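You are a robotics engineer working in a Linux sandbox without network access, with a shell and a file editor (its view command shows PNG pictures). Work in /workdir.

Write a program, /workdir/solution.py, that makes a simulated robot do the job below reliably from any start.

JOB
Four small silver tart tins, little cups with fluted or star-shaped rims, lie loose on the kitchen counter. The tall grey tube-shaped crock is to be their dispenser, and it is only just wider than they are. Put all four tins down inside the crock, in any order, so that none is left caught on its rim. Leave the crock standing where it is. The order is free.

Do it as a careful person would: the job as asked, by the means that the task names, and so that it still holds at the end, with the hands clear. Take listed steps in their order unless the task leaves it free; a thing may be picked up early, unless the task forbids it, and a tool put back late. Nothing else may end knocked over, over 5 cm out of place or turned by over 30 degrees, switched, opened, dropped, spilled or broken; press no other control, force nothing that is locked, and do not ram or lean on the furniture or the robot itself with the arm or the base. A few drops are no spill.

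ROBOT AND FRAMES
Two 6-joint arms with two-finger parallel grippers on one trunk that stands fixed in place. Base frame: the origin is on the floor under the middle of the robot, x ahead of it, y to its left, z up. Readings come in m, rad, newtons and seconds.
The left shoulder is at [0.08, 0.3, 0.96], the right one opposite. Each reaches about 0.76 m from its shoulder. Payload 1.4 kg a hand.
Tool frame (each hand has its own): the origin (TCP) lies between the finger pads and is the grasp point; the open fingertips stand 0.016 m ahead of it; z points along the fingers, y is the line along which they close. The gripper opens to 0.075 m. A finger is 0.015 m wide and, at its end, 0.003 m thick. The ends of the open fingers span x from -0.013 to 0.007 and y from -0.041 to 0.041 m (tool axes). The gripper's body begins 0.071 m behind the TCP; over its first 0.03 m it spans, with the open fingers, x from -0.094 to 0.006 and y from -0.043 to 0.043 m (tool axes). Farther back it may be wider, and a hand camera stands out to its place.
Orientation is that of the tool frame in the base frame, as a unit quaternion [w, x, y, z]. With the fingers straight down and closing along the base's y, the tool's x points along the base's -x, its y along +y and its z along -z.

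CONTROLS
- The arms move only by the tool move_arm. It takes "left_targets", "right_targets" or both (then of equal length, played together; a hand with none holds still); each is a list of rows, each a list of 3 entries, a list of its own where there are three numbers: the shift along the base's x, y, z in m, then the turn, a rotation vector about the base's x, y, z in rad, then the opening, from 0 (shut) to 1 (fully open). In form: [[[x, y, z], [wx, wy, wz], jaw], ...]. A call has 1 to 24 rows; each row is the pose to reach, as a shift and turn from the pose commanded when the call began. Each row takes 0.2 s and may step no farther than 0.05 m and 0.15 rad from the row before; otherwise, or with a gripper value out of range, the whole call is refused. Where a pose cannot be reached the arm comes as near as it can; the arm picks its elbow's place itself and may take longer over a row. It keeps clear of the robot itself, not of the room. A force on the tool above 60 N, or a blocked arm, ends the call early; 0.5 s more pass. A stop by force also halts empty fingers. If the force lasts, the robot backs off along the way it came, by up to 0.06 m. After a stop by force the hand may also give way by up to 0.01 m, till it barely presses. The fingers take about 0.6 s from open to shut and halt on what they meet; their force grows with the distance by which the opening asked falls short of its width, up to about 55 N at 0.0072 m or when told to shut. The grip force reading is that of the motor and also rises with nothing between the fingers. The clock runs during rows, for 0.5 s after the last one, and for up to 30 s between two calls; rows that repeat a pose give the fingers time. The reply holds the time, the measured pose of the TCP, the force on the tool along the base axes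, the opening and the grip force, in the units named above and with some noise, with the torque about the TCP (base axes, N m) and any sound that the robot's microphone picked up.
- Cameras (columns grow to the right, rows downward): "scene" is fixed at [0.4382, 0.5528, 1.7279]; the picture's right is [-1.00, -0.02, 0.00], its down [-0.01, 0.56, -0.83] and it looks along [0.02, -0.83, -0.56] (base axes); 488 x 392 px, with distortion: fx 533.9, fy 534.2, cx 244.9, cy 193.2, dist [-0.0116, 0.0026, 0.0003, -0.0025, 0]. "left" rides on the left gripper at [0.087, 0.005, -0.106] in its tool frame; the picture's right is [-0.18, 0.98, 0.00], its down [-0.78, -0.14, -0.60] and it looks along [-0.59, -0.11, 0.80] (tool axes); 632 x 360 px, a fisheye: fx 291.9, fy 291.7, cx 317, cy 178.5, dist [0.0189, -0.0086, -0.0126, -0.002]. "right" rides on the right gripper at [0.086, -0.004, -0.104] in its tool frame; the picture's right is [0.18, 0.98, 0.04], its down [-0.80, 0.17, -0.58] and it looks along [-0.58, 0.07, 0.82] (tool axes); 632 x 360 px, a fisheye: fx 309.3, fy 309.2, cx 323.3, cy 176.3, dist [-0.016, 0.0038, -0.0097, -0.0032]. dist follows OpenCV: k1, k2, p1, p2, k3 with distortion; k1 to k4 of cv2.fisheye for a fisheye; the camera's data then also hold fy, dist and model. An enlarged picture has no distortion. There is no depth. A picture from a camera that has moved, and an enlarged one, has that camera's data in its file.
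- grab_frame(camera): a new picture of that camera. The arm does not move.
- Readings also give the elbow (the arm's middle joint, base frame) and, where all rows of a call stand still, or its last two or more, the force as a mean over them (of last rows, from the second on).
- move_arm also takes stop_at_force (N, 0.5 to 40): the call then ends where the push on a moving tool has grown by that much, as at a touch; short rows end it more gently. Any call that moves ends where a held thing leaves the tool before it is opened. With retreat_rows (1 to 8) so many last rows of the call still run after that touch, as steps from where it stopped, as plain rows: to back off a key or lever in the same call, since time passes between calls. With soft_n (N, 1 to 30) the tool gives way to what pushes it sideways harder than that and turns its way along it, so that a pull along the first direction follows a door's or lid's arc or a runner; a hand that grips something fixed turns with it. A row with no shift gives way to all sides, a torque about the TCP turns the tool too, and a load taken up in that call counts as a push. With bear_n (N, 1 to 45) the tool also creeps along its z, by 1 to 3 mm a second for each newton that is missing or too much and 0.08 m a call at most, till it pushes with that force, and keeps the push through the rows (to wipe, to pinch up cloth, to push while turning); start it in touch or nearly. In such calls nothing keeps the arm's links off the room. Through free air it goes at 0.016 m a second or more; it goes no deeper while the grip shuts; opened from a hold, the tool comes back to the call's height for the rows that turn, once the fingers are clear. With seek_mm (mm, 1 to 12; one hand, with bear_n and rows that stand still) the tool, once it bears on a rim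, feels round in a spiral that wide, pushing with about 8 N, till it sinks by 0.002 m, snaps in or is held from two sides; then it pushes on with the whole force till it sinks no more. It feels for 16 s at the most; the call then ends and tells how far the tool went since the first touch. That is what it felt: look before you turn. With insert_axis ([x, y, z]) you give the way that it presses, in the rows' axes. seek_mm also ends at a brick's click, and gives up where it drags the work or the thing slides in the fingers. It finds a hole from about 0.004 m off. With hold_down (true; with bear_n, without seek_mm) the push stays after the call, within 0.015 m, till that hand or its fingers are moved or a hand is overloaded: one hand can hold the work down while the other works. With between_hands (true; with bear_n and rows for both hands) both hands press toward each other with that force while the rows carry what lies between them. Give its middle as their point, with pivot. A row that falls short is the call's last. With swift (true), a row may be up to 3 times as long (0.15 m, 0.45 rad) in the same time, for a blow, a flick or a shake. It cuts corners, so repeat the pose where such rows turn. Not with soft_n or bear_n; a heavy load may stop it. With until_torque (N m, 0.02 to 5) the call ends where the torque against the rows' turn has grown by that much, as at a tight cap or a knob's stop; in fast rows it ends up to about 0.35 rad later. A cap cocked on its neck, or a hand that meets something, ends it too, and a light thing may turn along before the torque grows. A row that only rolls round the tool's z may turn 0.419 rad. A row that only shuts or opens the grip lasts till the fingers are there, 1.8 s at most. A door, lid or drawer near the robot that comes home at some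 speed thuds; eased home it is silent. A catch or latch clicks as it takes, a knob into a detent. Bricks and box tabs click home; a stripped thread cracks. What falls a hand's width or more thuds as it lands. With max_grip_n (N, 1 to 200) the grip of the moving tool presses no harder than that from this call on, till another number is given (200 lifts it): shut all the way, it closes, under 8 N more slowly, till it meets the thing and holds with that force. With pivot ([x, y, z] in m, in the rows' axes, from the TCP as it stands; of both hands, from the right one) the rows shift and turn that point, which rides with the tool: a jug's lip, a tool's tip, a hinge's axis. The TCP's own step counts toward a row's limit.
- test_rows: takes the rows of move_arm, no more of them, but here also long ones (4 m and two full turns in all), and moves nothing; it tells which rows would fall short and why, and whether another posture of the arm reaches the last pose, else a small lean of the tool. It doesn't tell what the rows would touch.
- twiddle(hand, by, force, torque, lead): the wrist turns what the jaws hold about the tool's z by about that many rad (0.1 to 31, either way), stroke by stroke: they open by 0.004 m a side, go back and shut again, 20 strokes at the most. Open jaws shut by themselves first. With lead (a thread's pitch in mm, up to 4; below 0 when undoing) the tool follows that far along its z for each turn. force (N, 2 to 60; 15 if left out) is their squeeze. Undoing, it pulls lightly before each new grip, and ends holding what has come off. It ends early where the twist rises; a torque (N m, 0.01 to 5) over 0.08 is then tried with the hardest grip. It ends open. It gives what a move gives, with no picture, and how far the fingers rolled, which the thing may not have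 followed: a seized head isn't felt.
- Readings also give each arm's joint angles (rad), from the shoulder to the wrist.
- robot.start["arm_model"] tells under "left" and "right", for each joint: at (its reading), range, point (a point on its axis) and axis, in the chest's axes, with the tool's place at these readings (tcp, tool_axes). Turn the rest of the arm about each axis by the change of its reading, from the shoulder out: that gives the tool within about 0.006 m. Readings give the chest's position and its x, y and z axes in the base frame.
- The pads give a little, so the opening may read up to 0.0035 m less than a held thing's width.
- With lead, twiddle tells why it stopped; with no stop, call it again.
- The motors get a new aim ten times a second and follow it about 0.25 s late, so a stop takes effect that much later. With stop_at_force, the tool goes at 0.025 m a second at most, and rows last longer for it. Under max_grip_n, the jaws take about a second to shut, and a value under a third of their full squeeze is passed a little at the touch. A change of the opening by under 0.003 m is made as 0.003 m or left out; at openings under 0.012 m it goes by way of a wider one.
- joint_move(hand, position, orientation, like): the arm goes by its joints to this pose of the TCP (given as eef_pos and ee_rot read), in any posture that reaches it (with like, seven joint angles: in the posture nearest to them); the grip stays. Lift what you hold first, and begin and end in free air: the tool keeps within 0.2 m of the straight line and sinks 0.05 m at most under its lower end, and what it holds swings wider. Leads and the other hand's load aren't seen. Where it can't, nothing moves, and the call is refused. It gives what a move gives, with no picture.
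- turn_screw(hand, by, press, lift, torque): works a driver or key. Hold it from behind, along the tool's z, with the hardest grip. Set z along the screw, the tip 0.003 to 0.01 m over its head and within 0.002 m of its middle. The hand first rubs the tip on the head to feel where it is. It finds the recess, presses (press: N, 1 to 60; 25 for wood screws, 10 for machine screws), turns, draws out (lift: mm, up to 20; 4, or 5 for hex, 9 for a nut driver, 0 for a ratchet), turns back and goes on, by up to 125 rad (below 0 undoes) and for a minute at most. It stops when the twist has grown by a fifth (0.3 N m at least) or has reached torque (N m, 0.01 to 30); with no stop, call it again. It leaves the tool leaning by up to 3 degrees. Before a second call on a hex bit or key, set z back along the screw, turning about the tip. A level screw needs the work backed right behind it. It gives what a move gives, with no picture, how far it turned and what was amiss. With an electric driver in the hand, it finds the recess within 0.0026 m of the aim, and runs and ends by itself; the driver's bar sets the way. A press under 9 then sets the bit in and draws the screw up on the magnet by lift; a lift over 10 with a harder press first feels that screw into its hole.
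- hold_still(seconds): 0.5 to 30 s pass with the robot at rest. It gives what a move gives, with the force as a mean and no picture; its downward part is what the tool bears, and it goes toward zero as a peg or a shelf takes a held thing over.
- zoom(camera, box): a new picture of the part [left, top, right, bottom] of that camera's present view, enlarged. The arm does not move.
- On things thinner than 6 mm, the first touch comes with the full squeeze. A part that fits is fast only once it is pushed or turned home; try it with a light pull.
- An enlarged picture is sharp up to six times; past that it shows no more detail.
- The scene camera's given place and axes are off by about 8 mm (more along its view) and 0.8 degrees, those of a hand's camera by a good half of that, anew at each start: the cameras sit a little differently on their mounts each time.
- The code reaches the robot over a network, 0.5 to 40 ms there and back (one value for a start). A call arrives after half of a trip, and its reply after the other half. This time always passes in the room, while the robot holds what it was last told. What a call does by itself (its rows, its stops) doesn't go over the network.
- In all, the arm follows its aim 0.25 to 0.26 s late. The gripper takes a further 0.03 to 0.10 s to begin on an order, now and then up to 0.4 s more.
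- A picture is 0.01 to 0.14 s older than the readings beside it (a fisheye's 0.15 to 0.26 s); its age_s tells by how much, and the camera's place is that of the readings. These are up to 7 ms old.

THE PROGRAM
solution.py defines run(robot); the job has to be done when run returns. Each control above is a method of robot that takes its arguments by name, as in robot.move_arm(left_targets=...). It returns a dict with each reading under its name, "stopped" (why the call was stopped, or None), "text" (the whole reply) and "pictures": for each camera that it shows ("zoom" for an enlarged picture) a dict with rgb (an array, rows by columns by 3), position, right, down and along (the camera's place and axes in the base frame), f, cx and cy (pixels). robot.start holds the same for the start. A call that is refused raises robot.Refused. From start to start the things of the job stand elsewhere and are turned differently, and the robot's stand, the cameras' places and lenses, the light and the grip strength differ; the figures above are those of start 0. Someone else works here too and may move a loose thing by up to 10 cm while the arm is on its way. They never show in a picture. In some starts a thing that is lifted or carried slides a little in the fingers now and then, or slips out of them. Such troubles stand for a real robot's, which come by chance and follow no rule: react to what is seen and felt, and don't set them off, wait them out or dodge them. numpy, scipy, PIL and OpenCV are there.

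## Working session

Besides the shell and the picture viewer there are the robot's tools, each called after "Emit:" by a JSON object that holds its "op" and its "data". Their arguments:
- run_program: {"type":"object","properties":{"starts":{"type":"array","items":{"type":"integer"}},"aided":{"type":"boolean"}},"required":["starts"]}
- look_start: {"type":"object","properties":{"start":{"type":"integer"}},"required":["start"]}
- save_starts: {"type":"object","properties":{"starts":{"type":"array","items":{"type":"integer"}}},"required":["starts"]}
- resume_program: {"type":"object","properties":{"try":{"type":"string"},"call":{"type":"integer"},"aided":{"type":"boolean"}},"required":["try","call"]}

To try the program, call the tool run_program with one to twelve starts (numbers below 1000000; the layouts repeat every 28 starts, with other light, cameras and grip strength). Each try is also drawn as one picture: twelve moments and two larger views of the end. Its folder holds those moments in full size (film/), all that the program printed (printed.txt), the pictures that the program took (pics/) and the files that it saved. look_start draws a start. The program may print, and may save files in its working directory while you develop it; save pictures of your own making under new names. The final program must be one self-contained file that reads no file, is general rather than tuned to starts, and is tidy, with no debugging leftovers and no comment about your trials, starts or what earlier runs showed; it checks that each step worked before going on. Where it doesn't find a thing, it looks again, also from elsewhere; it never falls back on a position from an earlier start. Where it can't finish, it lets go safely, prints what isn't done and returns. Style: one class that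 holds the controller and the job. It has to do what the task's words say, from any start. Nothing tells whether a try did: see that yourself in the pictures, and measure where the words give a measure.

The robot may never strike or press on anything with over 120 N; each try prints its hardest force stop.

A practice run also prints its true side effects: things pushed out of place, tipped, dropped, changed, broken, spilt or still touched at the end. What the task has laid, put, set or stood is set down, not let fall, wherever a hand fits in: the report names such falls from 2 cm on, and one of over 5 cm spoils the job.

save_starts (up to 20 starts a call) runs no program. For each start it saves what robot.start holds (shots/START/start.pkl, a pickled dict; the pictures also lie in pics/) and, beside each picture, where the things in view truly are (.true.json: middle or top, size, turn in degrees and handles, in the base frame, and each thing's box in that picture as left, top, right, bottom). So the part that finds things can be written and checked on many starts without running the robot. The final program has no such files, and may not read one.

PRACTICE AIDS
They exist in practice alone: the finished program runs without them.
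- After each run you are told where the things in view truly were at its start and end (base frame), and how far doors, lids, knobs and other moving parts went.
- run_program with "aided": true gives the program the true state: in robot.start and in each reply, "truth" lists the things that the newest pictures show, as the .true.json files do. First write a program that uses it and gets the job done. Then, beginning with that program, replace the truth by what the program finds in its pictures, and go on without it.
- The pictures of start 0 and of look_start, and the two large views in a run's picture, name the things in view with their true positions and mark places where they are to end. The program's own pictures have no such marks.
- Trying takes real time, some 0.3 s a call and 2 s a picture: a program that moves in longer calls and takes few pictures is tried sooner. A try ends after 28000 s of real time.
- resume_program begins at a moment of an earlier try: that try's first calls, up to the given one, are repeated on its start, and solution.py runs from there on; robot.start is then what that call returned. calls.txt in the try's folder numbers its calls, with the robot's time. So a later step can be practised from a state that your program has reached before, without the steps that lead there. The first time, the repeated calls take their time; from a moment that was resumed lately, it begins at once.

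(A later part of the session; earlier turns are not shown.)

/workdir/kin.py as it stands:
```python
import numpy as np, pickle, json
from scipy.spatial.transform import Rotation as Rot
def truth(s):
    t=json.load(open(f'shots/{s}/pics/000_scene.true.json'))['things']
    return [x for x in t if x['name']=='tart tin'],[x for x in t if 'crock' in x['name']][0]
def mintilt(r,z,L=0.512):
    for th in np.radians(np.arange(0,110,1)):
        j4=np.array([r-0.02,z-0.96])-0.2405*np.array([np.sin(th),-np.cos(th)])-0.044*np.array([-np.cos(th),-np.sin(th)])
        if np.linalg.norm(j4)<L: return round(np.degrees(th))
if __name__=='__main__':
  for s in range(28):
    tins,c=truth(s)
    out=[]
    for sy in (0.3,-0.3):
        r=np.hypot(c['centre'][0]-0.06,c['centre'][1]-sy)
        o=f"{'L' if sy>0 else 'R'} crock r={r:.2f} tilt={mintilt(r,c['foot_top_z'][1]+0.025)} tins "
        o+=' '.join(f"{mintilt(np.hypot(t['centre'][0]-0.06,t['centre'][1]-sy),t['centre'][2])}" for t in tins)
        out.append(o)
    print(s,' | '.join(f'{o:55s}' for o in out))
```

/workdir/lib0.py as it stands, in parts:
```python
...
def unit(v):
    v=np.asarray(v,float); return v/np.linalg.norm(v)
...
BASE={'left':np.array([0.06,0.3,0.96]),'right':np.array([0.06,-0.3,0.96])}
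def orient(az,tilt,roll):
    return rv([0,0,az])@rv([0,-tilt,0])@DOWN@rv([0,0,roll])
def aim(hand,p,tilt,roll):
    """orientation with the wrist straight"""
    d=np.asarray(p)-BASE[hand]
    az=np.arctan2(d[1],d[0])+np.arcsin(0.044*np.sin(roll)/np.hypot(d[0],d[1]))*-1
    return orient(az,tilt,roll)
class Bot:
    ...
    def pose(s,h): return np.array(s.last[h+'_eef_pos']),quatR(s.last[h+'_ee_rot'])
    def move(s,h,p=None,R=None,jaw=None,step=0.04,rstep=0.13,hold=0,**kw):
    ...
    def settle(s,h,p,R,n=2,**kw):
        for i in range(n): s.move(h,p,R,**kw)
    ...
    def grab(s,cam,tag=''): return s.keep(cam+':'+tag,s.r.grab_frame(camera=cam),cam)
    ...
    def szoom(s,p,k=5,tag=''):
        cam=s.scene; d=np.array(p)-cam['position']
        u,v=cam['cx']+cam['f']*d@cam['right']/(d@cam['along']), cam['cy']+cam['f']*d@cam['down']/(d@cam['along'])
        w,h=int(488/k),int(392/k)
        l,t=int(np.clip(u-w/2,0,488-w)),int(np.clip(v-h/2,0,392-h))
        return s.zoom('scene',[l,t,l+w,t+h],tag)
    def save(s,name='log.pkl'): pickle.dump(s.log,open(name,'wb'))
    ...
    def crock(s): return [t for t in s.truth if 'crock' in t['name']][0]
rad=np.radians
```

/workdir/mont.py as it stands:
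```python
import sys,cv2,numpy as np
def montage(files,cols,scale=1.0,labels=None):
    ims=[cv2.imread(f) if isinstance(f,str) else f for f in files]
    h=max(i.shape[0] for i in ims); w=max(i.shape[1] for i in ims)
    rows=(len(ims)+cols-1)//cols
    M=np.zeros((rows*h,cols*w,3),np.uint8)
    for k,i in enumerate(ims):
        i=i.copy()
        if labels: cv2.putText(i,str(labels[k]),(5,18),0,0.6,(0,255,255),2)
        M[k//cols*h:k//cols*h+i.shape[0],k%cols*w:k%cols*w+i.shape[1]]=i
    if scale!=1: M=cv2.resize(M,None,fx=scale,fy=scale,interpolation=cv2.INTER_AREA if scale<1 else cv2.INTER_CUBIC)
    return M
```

View /workdir/v/z.jpg

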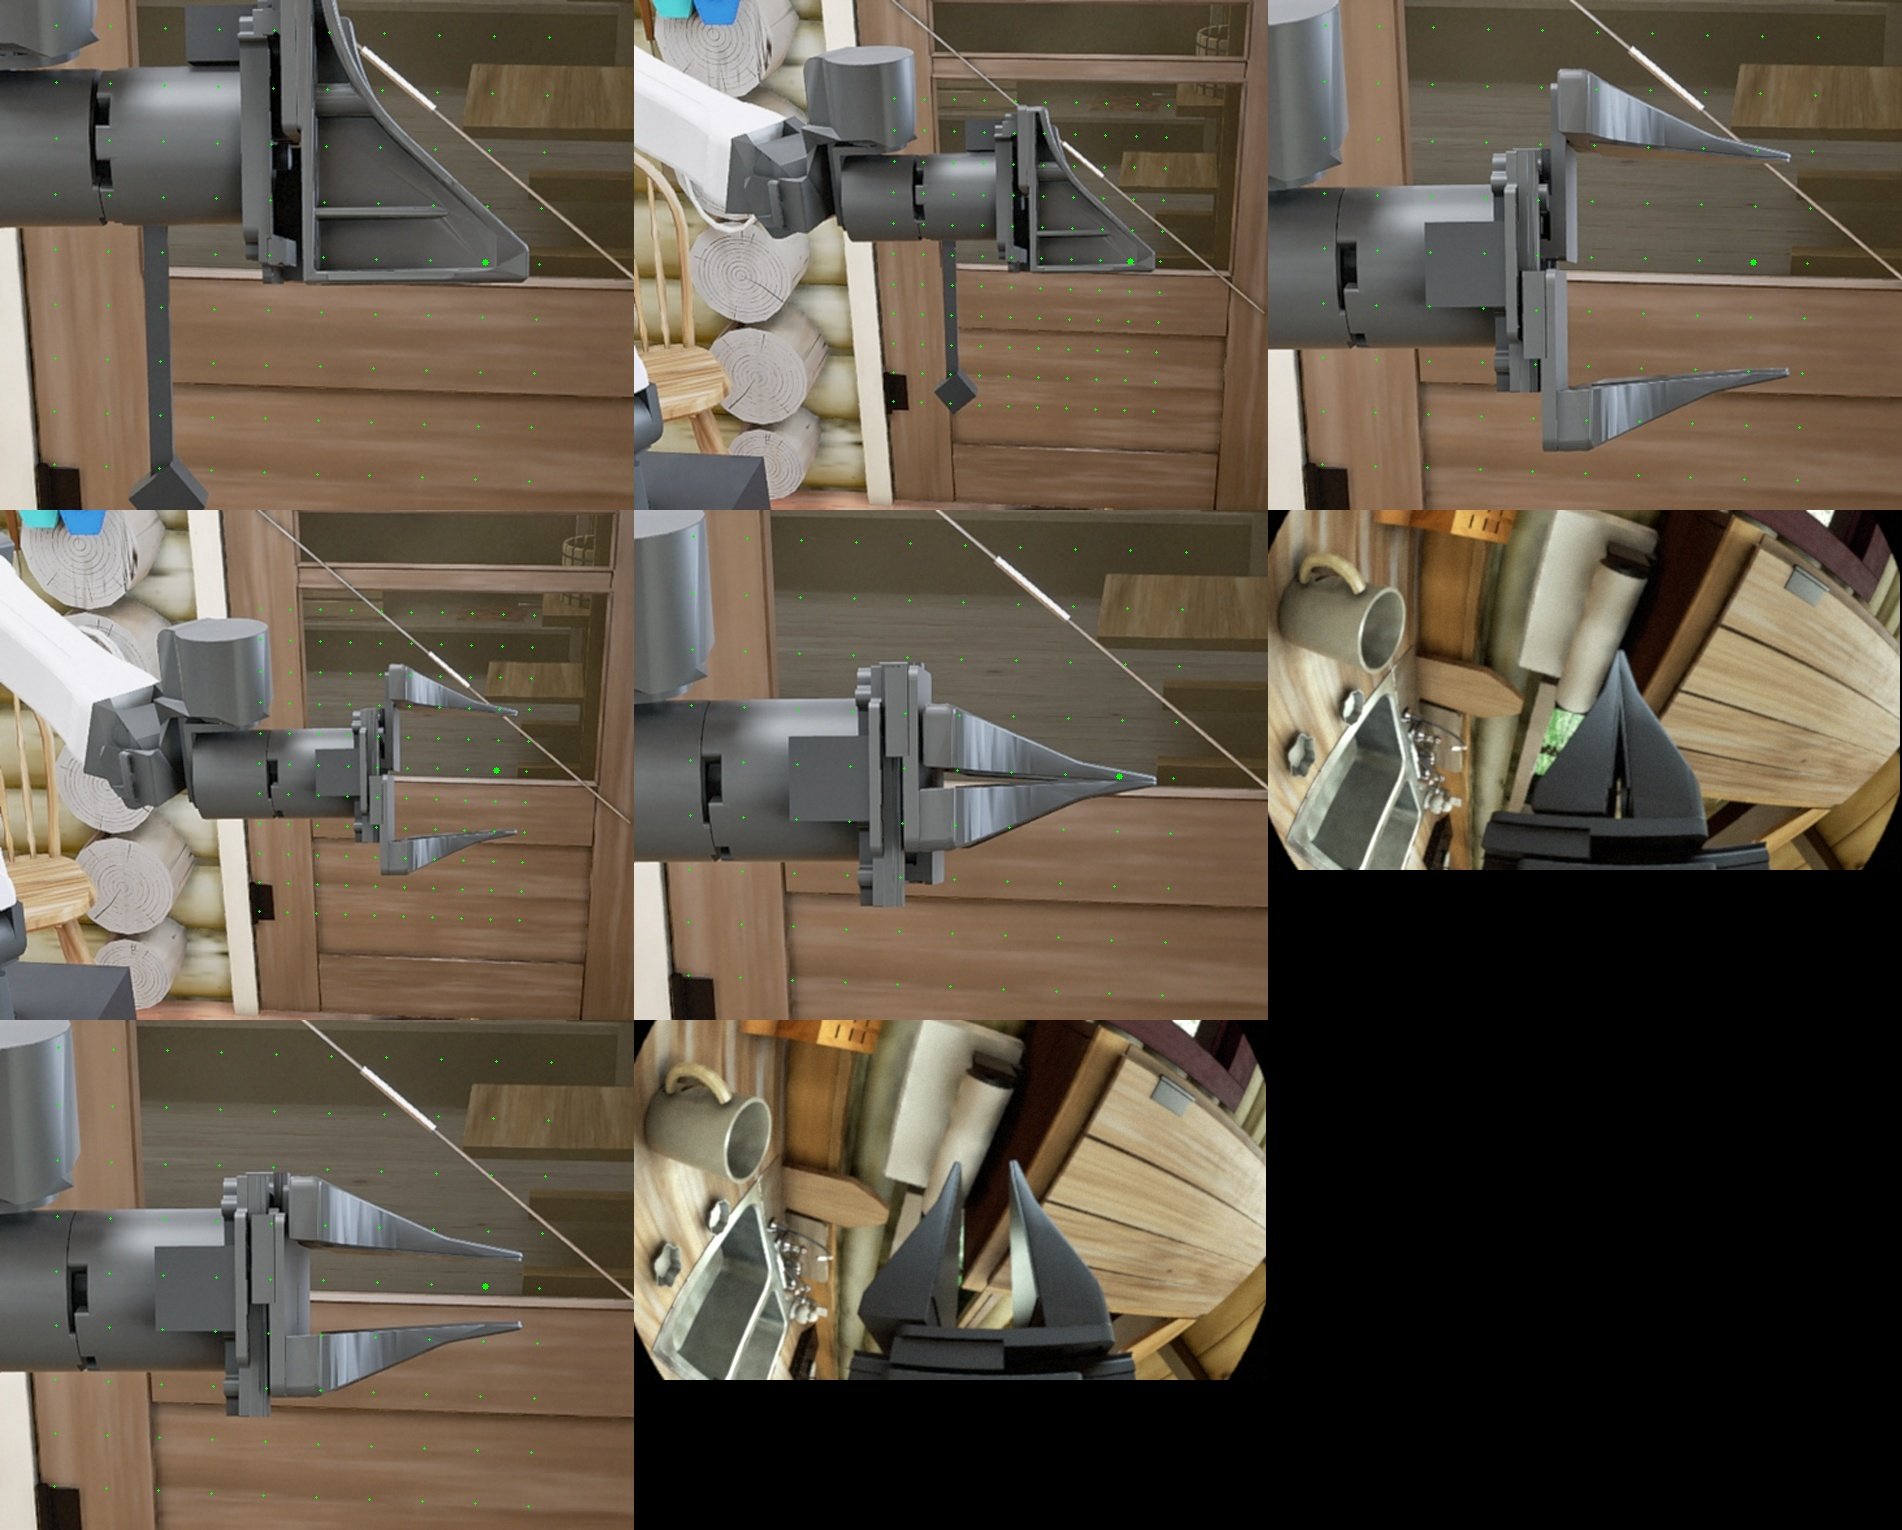

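```bash
cd /workdir; cat > cam0.py <<'E'
import json,cv2,numpy as np
def loadpic(f):
    c=json.load(open(f.replace('.png','.json')))
    for k in('position','right','down','along'): c[k]=np.array(c[k])
    c['rgb']=cv2.cvtColor(cv2.imread(f),cv2.COLOR_BGR2RGB); return c
def project(c,P):
    d=np.asarray(P,float)-c['position']
    x,y,z=d@c['right'],d@c['down'],d@c['along']
    m=c.get('model')
    if m=='fisheye':
        r=np.hypot(x,y)+1e-12; t=np.arctan2(r,z); k=c['dist']
        td=t*(1+k[0]*t**2+k[1]*t**4+k[2]*t**6+k[3]*t**8); a,b=x/r*td,y/r*td
    else:
        a,b=x/z,y/z
        if m=='radial':
            k1,k2,p1,p2,k3=c['dist']; r2=a*a+b*b; g=1+k1*r2+k2*r2**2+k3*r2**3
            a,b=a*g+2*p1*a*b+p2*(r2+2*a*a), b*g+p1*(r2+2*b*b)+2*p2*a*b
    return np.stack([c['cx']+c['f']*a,c['cy']+c.get('fy',c['f'])*b],-1)
def rect(c,ctr,half,res,yaw=0):
    g=np.arange(-half,half+res/2,res); X,Y=np.meshgrid(g,-g)
    cs,sn=np.cos(yaw),np.sin(yaw)
    P=np.stack([ctr[0]+cs*X-sn*Y,ctr[1]+sn*X+cs*Y,0*X+ctr[2]],-1)
    uv=project(c,P).astype(np.float32)
    return cv2.remap(c['rgb'],uv[...,0],uv[...,1],cv2.INTER_CUBIC)
def bgr(i): return cv2.cvtColor(i,cv2.COLOR_RGB2BGR)
E
python3 -c "
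from mont import *
from cam0 import *
import kin
tins,cr=kin.truth(17)
ims=[]
for n,t in zip([1,3,4,5,2],tins+[cr]):
    c=loadpic(f'runs/003_start17/pics/00{n}_zoom.png')
    ctr=[t['centre'][0]+0.007,t['centre'][1]-0.012,t['foot_top_z'][1]]
    im=bgr(rect(c,ctr,0.06,0.0002,np.radians(t['yaw'])))
    for k in range(0,601,50):
        for j in range(0,601,50): cv2.circle(im,(k,j),1,(0,255,0),-1)
    ims.append(im)
cv2.imwrite('v/z.jpg',montage(ims,3))
"
```

```text
(no output)
```

View /workdir/v/z.jpg

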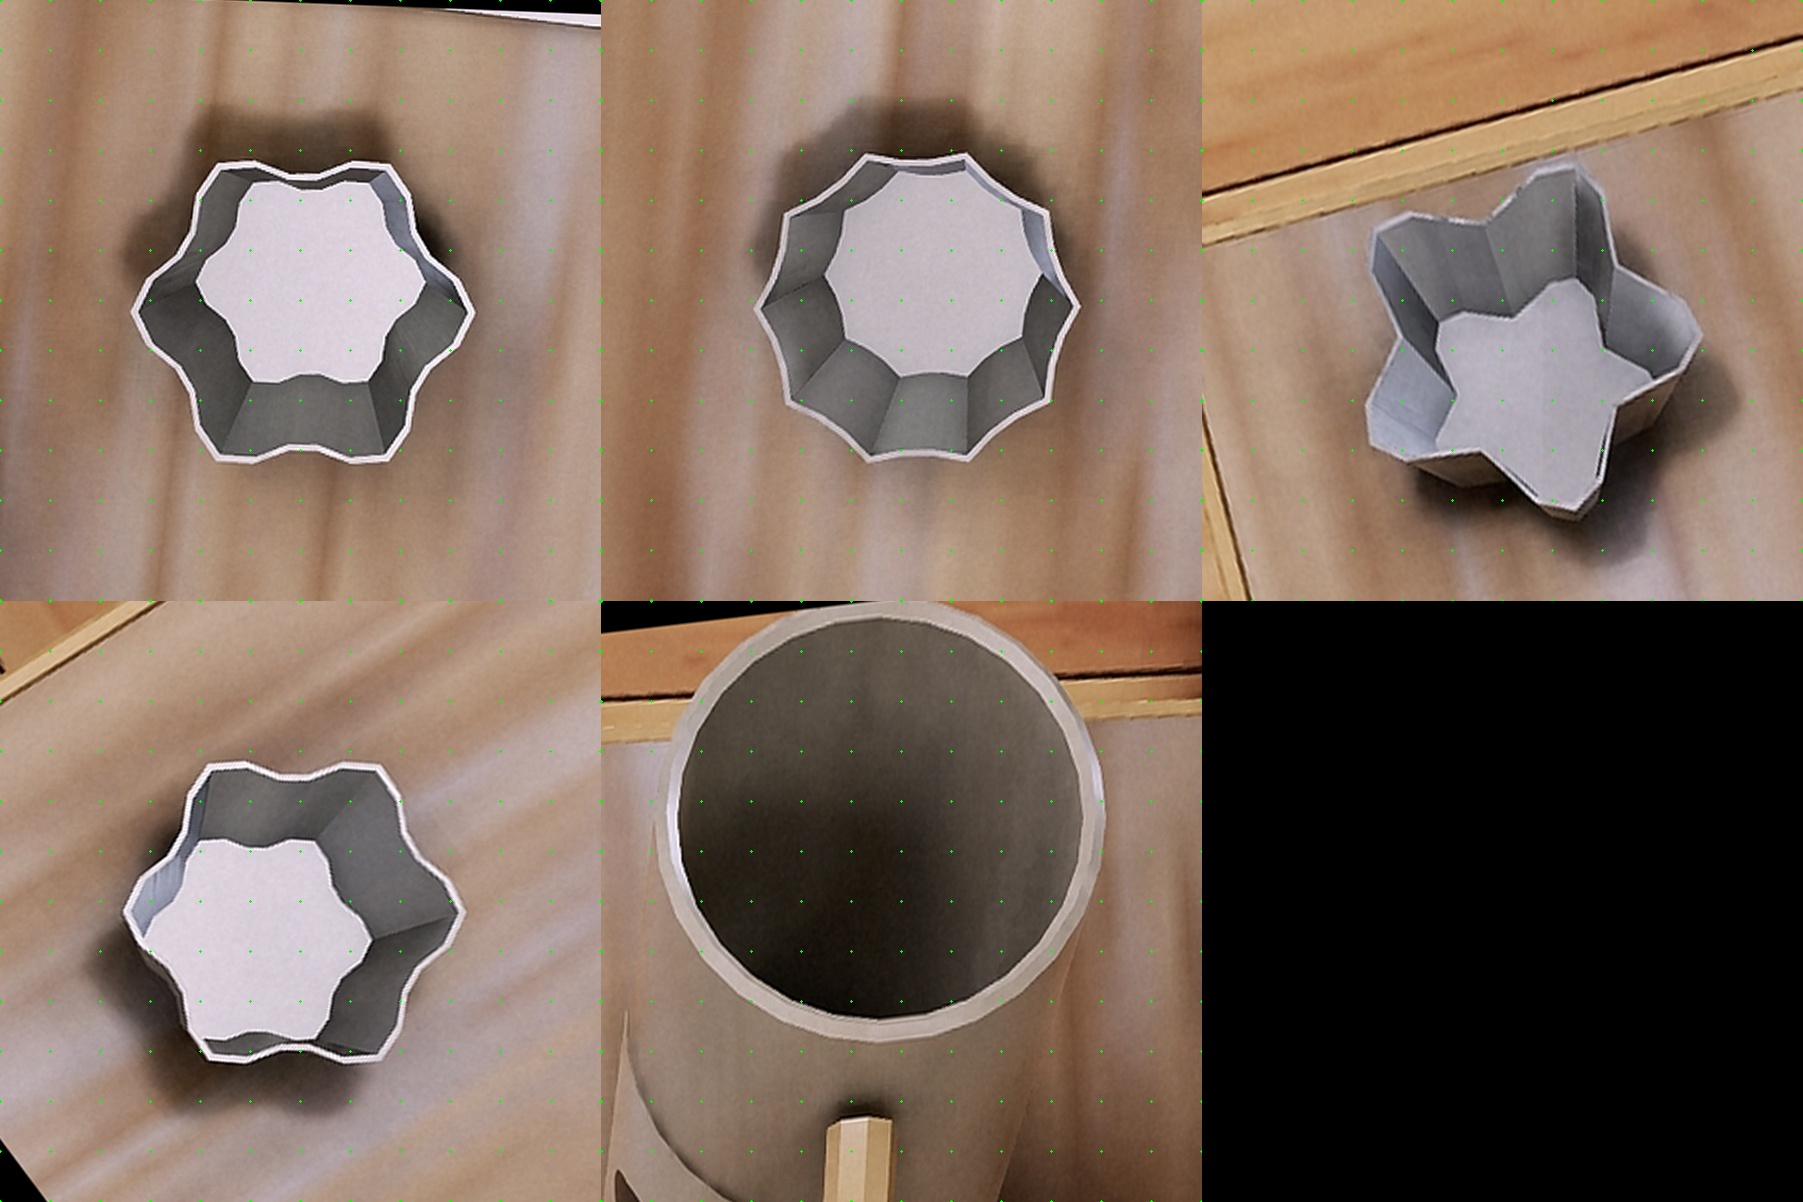

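```bash
cd /workdir; cat > e2.py <<'E'
def near(b,p):
    return min(b.tins(),key=lambda t:np.linalg.norm(np.array(t['centre'])-p))
def deliver(b,h,cr,tilt,roll,dz,openby):
    top=np.array(cr['centre'][:2]+[cr['foot_top_z'][1]])
    p,R=b.pose(h)
    b.move(h,p+[0,0,0.04]); p,R=b.pose(h)
    b.szoom(p,5,'lift'); t=near(b,p); print('HELD',t); b.grab(h,'held')
    off=R.T@(np.array(t['centre'])-p); print('off',off)
    d=p-BASE[h]; d[2]=0; r=np.linalg.norm(d)
    q=BASE[h]+d*min(1,0.5/r); q[2]=top[2]+0.05
    b.move(h,q,aim(h,q,tilt,roll))
    R=aim(h,top,tilt,roll)
    b.settle(h,top+[0,0,0.03]-R@off,R)
    for hz in (0.02,dz):
        p,_=b.pose(h)
        b.szoom(p,5,'over'); t=near(b,p); print('OVER',t); b.grab(h,'over')
        b.settle(h,p+top+[0,0,hz]-t['centre'],R)
    b.szoom(p,5,'in'); print('IN',near(b,p),b.crock()); b.grab(h,'in')
    b.move(h,jaw=min(1,(b.last[h+'_opening']+openby)/0.075),hold=2)
    b.szoom(p,5,'rel'); print('REL',[(t['centre'],t['tilt'],t['foot_top_z']) for t in b.tins()])
    p,R=b.pose(h)
    b.move(h,p-R[:,2]*0.05); b.grab(h,'after')
    b.move(h,q,aim(h,q,tilt,roll))
def run(robot):
    b=Bot(robot)
    tins=b.tins(); cr=b.crock(); print(tins,cr)
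    for h in BASE: b.move(h,b.pose(h)[0]+[-0.03,0,0.1])
    for h,i in (('left',2),('left',3)):
        t=tins[i]; c=np.array(t['centre']); tilt=rad(38)
        d=c-BASE[h]; az=np.arctan2(d[1],d[0])
        per,o=(rad(36),rad(18)) if i==2 else (rad(60),0)
        az+=(rad(t['yaw'])+o-az+per/2)%per-per/2
        R=orient(az,tilt,0)
        g=np.array([c[0],c[1],t['foot_top_z'][1]])-R@[-0.003,0,0.004]
        b.settle(h,g+[0,0,0.05],R,jaw=1); b.grab(h,'hover')
        b.settle(h,g+[0,0,0.02],R); b.grab(h,'hover')
        b.settle(h,g,R); b.grab(h,'down'); b.szoom(c,6,'down')
        b.move(h,jaw=0,max_grip_n=15,hold=3); print(b.last['text'])
        deliver(b,h,cr,rad(42),0,0.003,0.008)
    b.move('left',[0.3,0.4,1.0],orient(0.3,0.3,0))
    for h,i in (('right',0),('right',1)):
        t=tins[i]; c=np.array(t['centre']); tilt=rad(26); roll=rad(90)
        R=aim(h,c,tilt,roll); f=unit(R[:,2]*[1,1,0])
        g=np.array([c[0],c[1],t['foot_top_z'][1]+0.004])-f*0.030
        b.settle(h,g-R[:,2]*0.05,R,jaw=0.25); b.grab(h,'hover')
        b.settle(h,g,R); b.grab(h,'down'); b.szoom(c,6,'down')
        b.move(h,jaw=0,max_grip_n=15,hold=3)
        deliver(b,h,cr,rad(32),roll,-0.005,0.012)
    b.grab('scene'); print(b.truth)
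    b.save()
E
cat lib0.py e2.py > solution.py
cat > showlog.py <<'E'
import sys,pickle,re
from mont import *
from cam0 import *
L=pickle.load(open(sys.argv[1]+'/log.pkl','rb'))
sel=[(i,e) for i,e in enumerate(L) if re.search(sys.argv[2],f"{i} {e['tag']}")]
cols=int(sys.argv[3]) if len(sys.argv)>3 else 4
M=montage([bgr(e['pic']['rgb']) for i,e in sel],cols,1,[f"{i} {e['tag']}" for i,e in sel])
k=min(1,1900/M.shape[1]); cv2.imwrite('v/z.jpg',cv2.resize(M,None,fx=k,fy=k,interpolation=cv2.INTER_AREA))
E
```

```text
(no output)
```

Emit:
{"op": "run_program", "data": {"starts": [27], "aided": true}}

```text
start 27: the program ran to its end; ended at 83 s after 126 calls; force stops 0; side effects: none; picture: runs/005_start27/film.png
truly, at the start (base frame, m): tart tin middle [0.436, -0.175, 0.842], turned 119.0 degrees; utensil crock middle [0.566, 0.038, 0.897], turned 80.0 degrees; tart tin middle [0.569, -0.131, 0.842], turned 126.0 degrees; tart tin middle [0.524, 0.143, 0.842], turned -110.0 degrees; tart tin middle [0.407, 0.015, 0.842], turned 135.0 degrees; candle drawer middle [0.56, 0.021, 0.717], slid to 0.0 (shut 0.0, open 0.333); drinking water tap middle [0.764, -0.41, 0.884], turned to -0.0 degrees (shut 0.0, open 50.0); faucet spout middle [0.743, -0.545, 0.9], turned to 0.0 degrees (shut 0.0, open 92.0); hot tap middle [0.797, -0.502, 0.879], turned to 0.0 degrees (shut 0.0, open 70.0)
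truly, at the end (base frame, m): tart tin middle [0.543, 0.039, 0.867], turned 98.0 degrees; utensil crock middle [0.566, 0.036, 0.897], turned 81.0 degrees; tart tin middle [0.537, 0.038, 0.879], turned 114.0 degrees; tart tin middle [0.591, 0.166, 0.842], turned -109.0 degrees; paper towel roll middle [0.825, -0.094, 1.202], turned to -0.0 degrees (shut 0.0, open 360.0); drinking water tap middle [0.764, -0.41, 0.884], turned to -0.0 degrees (shut 0.0, open 50.0); slotted wooden block middle [0.823, 0.136, 0.921], turned -3.0 degrees; paddle board middle [0.883, -0.381, 0.973], turned -10.0 degrees
truly, parts that move: candle drawer slides from 0 (shut) to 333 (open) mm: 0 at the start, 0 to 0 on the way, 0 at the end; drinking water tap turns from 0 (shut) to 50 (open) degrees: -0 at the start, -0 to -0 on the way, -0 at the end; faucet spout turns from 0 (shut) to 92 (open) degrees: 0 at the start, 0 to 0 on the way, 0 at the end; hot tap turns from 0 (shut) to 70 (open) degrees: 0 at the start, 0 to 0 on the way, 0 at the end; paper towel roll turns from 0 (shut) to 360 (open) degrees: -0 at the start, -0 to -0 on the way, -0 at the end
w': 139.0, 'tilt': 6, 'foot_top_z': [0.961, 0.988]}
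t=78.3 right d=[ -1.  -1. -18.] at [0.5382 0.0233 0.9764] err mm [2.9 2.8 7.1] deg [ 1.  -1.3  0.1] F [10.2, 5.9, 4.2] open 0.0017 g 17.6 
t=79.0 right d=[-2.9 -2.8 -7.1] at [0.5376 0.0226 0.9748] err mm [2.3 2.1 5.5] deg [ 0.9 -1.   0.1] F [-1.1, -1.1, 0.2] open 0.0017 g 17.9 
IN {'name': 'tart tin', 'centre': [0.569, 0.04, 0.968], 'size': [0.062, 0.062, 0.018], 'yaw': 138.0, 'tilt': 16, 'foot_top_z': [0.948, 0.988]} {'name': 'utensil crock', 'centre': [0.567, 0.037, 0.897], 'size': [0.086, 0.123, 0.129], 'yaw': 81.0, 'tilt': 1, 'foot_top_z': [0.832, 0.963]}
t=80.3 right d=[0. 0. 0.] at [0.5342 0.0208 0.9728] err mm [-3.4 -1.8 -2. ] deg [-0.6  0.9 -0. ] F [-2.9, -1.4, -0.6] open 0.0136 g 0.0 
REL [([0.543, 0.039, 0.867], 0, [0.858, 0.876]), ([0.537, 0.038, 0.879], 23, [0.856, 0.903]), ([0.591, 0.166, 0.842], 0, [0.833, 0.851]), ([0.551, 0.039, 0.849], 180, [0.839, 0.858])]
t=81.3 right d=[-23.1 -13.3  42.3] at [0.5122 0.008  1.0018] err mm [  1.1   0.5 -13.3] deg [-0.9  1.6  0. ] F [2.8, 0.9, -1.4] open 0.0136 g 0.0 
t=82.6 right d=[  21.6 -148.1    9.2] at [ 0.5317 -0.1401  1.0115] err mm [-2.1  0.   0.5] deg [-0.1 -0.3 -0. ] F [7.6, 2.8, 2.9] open 0.0136 g 0.0 
[{'name': 'tart tin', 'centre': [0.543, 0.039, 0.867], 'size': [0.062, 0.062, 0.018], 'yaw': 98.0, 'tilt': 0, 'foot_top_z': [0.858, 0.876]}, {'name': 'utensil crock', 'centre': [0.566, 0.036, 0.897], 'size': [0.086, 0.123, 0.129], 'yaw': 81.0, 'tilt': 0, 'foot_top_z': [0.833, 0.961]}, {'name': 'tart tin', 'centre': [0.537, 0.038, 0.879], 'size': [0.062, 0.062, 0.018], 'yaw': 114.0, 'tilt': 23, 'foot_top_z': [0.856, 0.903]}, {'name': 'tart tin', 'centre': [0.591, 0.166, 0.842], 'size': [0.062, 0.062, 0.018], 'yaw': -109.0, 'tilt': 0, 'foot_top_z': [0.833, 0.851]}, {'name': 'paper towel roll', 'centre': [0.825, -0.094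, 1.202], 'moves': 'turns', 'axis': [0.11, 0.99, 0.0], 'pivot': [0.82, -0.138, 1.202], 'now': -0.0, 'shut_open': [0.0, 360.0]}, {'name': 'drinking water tap', 'centre': [0.764, -0.41, 0.884], 'handles': [[0.757, -0.41, 0.886]], 'moves': 'turns', 'axis': [0.11, 0.99, 0.0], 'pivot': [0.78, -0.412, 0.883], 'now': -0.0, 'shut_open': [0.0, 50.0]}, {'name': 'slotted wooden block', 'centre': [0.823, 0.136, 0.921], 'size': [0.166, 0.086, 0.176], 'yaw': -3.0, 'tilt': 0, 'foot_top_z': [0.833, 1.009]}, {'name': 'paddle board', 'centre': [0.883, -0.381, 0.973], 'size': [0.021, 0.161, 0.28], 'yaw': -10.0, 'tilt': 0, 'foot_top_z': [0.833, 1.112]}]
```

```bash
cd /workdir; grep -E "^(HELD|off|OVER|IN|REL|STOP)|g [0-9][0-9]|\['" runs/005_start27/printed.txt | sed -e "s/'name': //g; s/'size': [^]]*\],//g; s/'foot_top_z'//g; s/'centre'://g; s/deg \[[^]]*\]//" | cut -c1-170 | awk '!/^t=/ || /d=\[0. 0. 0.\]/ || /\[\x27/'; python3 showlog.py runs/005_start27 'scenez:(down|lift|in|rel)' 4
```

```text
HELD {'tart tin',  [0.591, 0.166, 0.842],  'yaw': -109.0, 'tilt': 0, : [0.833, 0.851]}
off [-0.03479995  0.04542387  0.06532454]
OVER {'tart tin',  [0.407, 0.015, 0.842],  'yaw': 135.0, 'tilt': 0, : [0.833, 0.851]}
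OVER {'tart tin',  [0.591, 0.166, 0.842],  'yaw': -109.0, 'tilt': 0, : [0.833, 0.851]}
IN {'tart tin',  [0.591, 0.166, 0.842],  'yaw': -109.0, 'tilt': 0, : [0.833, 0.851]} {'utensil crock',  [0.566, 0.038, 0.897],  'yaw': 80.0, 'tilt': 0, : [0.833, 0.961]}
REL [([0.436, -0.175, 0.842], 0, [0.833, 0.851]), ([0.569, -0.131, 0.842], 0, [0.833, 0.851]), ([0.591, 0.166, 0.842], 0, [0.833, 0.851]), ([0.407, 0.015, 0.842], 0, [0.8
HELD {'tart tin',  [0.397, 0.012, 0.868],  'yaw': 137.0, 'tilt': 1, : [0.858, 0.878]}
off [ 0.00345839 -0.00878681  0.00980875]
OVER {'tart tin',  [0.561, 0.039, 0.99],  'yaw': 155.0, 'tilt': 4, : [0.978, 1.001]}
OVER {'tart tin',  [0.568, 0.038, 0.982],  'yaw': 155.0, 'tilt': 4, : [0.97, 0.994]}
IN {'tart tin',  [0.571, 0.037, 0.961],  'yaw': 156.0, 'tilt': 27, : [0.939, 0.984]} {'utensil crock',  [0.571, 0.038, 0.898],  'yaw': 80.0, 'tilt': 4, : [0.829, 0.967]}
REL [([0.436, -0.175, 0.842], 0, [0.833, 0.851]), ([0.569, -0.131, 0.842], 0, [0.833, 0.851]), ([0.591, 0.166, 0.842], 0, [0.833, 0.851]), ([0.551, 0.04, 0.849], 180, [0.
t=53.6 right d=[0. 0. 0.] at [ 0.4051 -0.1804  0.8509] err mm [ 0.5  0.9 -0.2]  F [0.3, 0.0, -0.5] open 0.0037 g 17.1 
HELD {'tart tin',  [0.434, -0.177, 0.878],  'yaw': 116.0, 'tilt': 3, : [0.866, 0.889]}
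off [-0.00291729  0.02462666  0.01993683]
OVER {'tart tin',  [0.566, 0.039, 0.989],  'yaw': 134.0, 'tilt': 8, : [0.975, 1.003]}
OVER {'tart tin',  [0.566, 0.04, 0.973],  'yaw': 134.0, 'tilt': 8, : [0.96, 0.987]}
IN {'tart tin',  [0.567, 0.042, 0.97],  'yaw': 136.0, 'tilt': 13, : [0.954, 0.986]} {'utensil crock',  [0.566, 0.037, 0.897],  'yaw': 80.0, 'tilt': 0, : [0.833, 0.961]}
REL [([0.564, 0.042, 0.964], 23, [0.938, 0.989]), ([0.569, -0.131, 0.842], 0, [0.833, 0.851]), ([0.591, 0.166, 0.842], 0, [0.833, 0.851]), ([0.551, 0.04, 0.849], 180, [0.
t=71.7 right d=[0. 0. 0.] at [ 0.5445 -0.1366  0.8558] err mm [ 2.1  0.4 -0.5]  F [-0.4, 0.3, 0.7] open 0.0014 g 16.8 
HELD {'tart tin',  [0.571, -0.131, 0.867],  'yaw': 123.0, 'tilt': 0, : [0.858, 0.877]}
off [-0.00050442  0.02333054  0.02836902]
OVER {'tart tin',  [0.567, 0.038, 0.988],  'yaw': 139.0, 'tilt': 6, : [0.975, 1.002]}
OVER {'tart tin',  [0.567, 0.039, 0.974],  'yaw': 139.0, 'tilt': 6, : [0.961, 0.988]}
IN {'tart tin',  [0.569, 0.04, 0.968],  'yaw': 138.0, 'tilt': 16, : [0.948, 0.988]} {'utensil crock',  [0.567, 0.037, 0.897],  'yaw': 81.0, 'tilt': 1, : [0.832, 0.963]}
REL [([0.543, 0.039, 0.867], 0, [0.858, 0.876]), ([0.537, 0.038, 0.879], 23, [0.856, 0.903]), ([0.591, 0.166, 0.842], 0, [0.833, 0.851]), ([0.551, 0.039, 0.849], 180, [0.
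```

View /workdir/v/z.jpg

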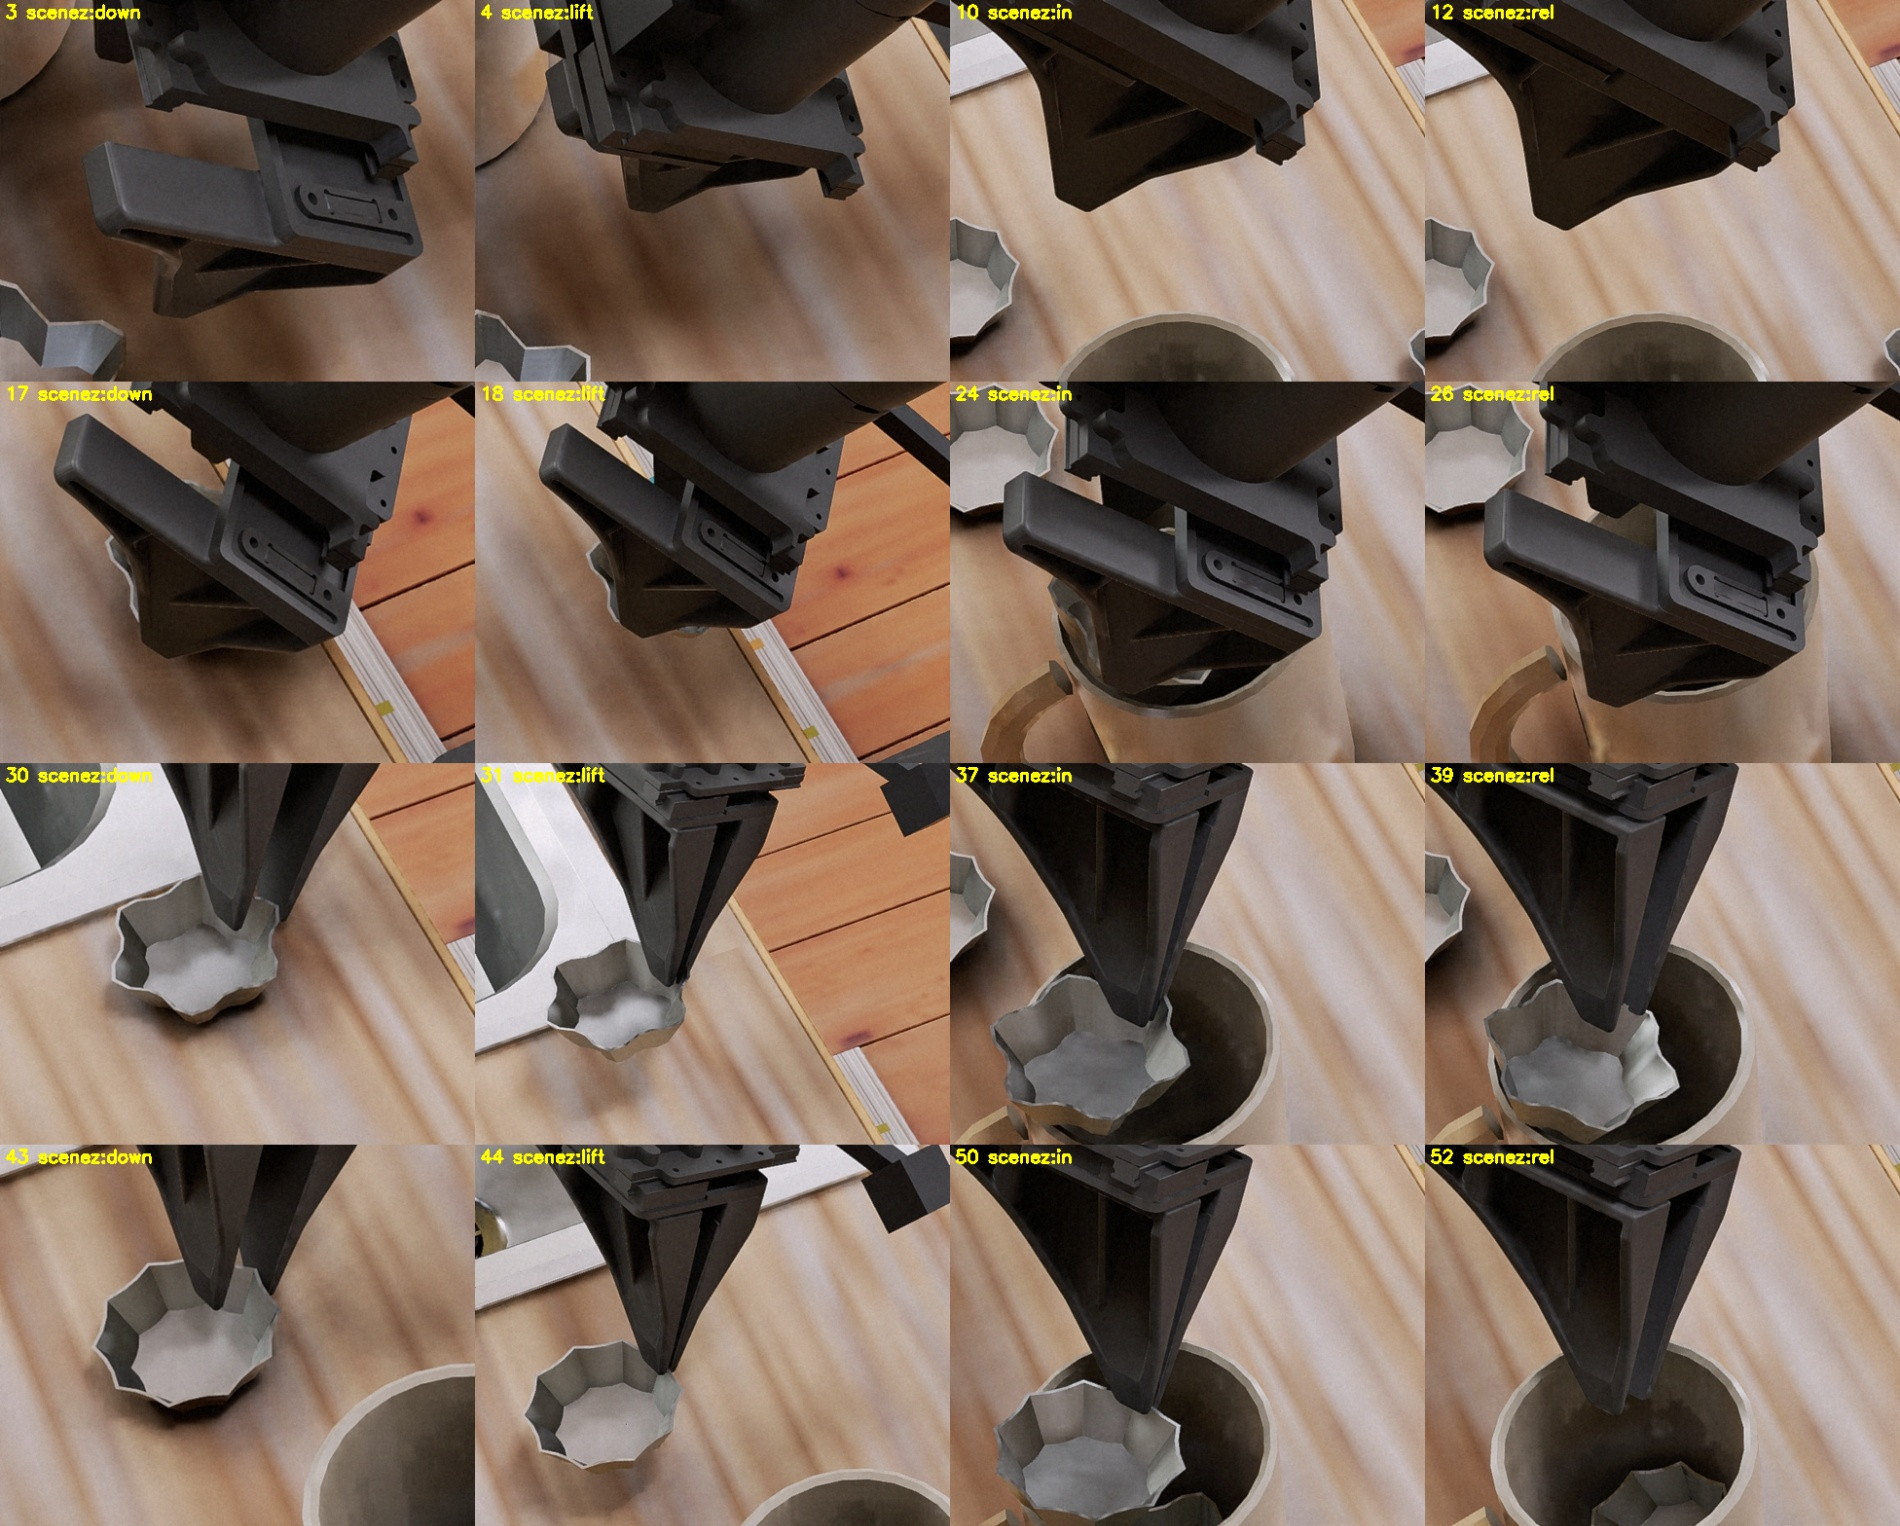

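```bash
cd /workdir; grep -A12 "^time" runs/005_start27/printed.txt | grep -E "left_(open|grip)"; python3 showlog.py runs/005_start27 '^(14|16|19|21|28|29|32|34|41|42|47|53) ' 3
```

```text
left_opening: 0.0
left_grip_force: 0.1
left_opening: 0.0598
left_grip_force: 9.1
```

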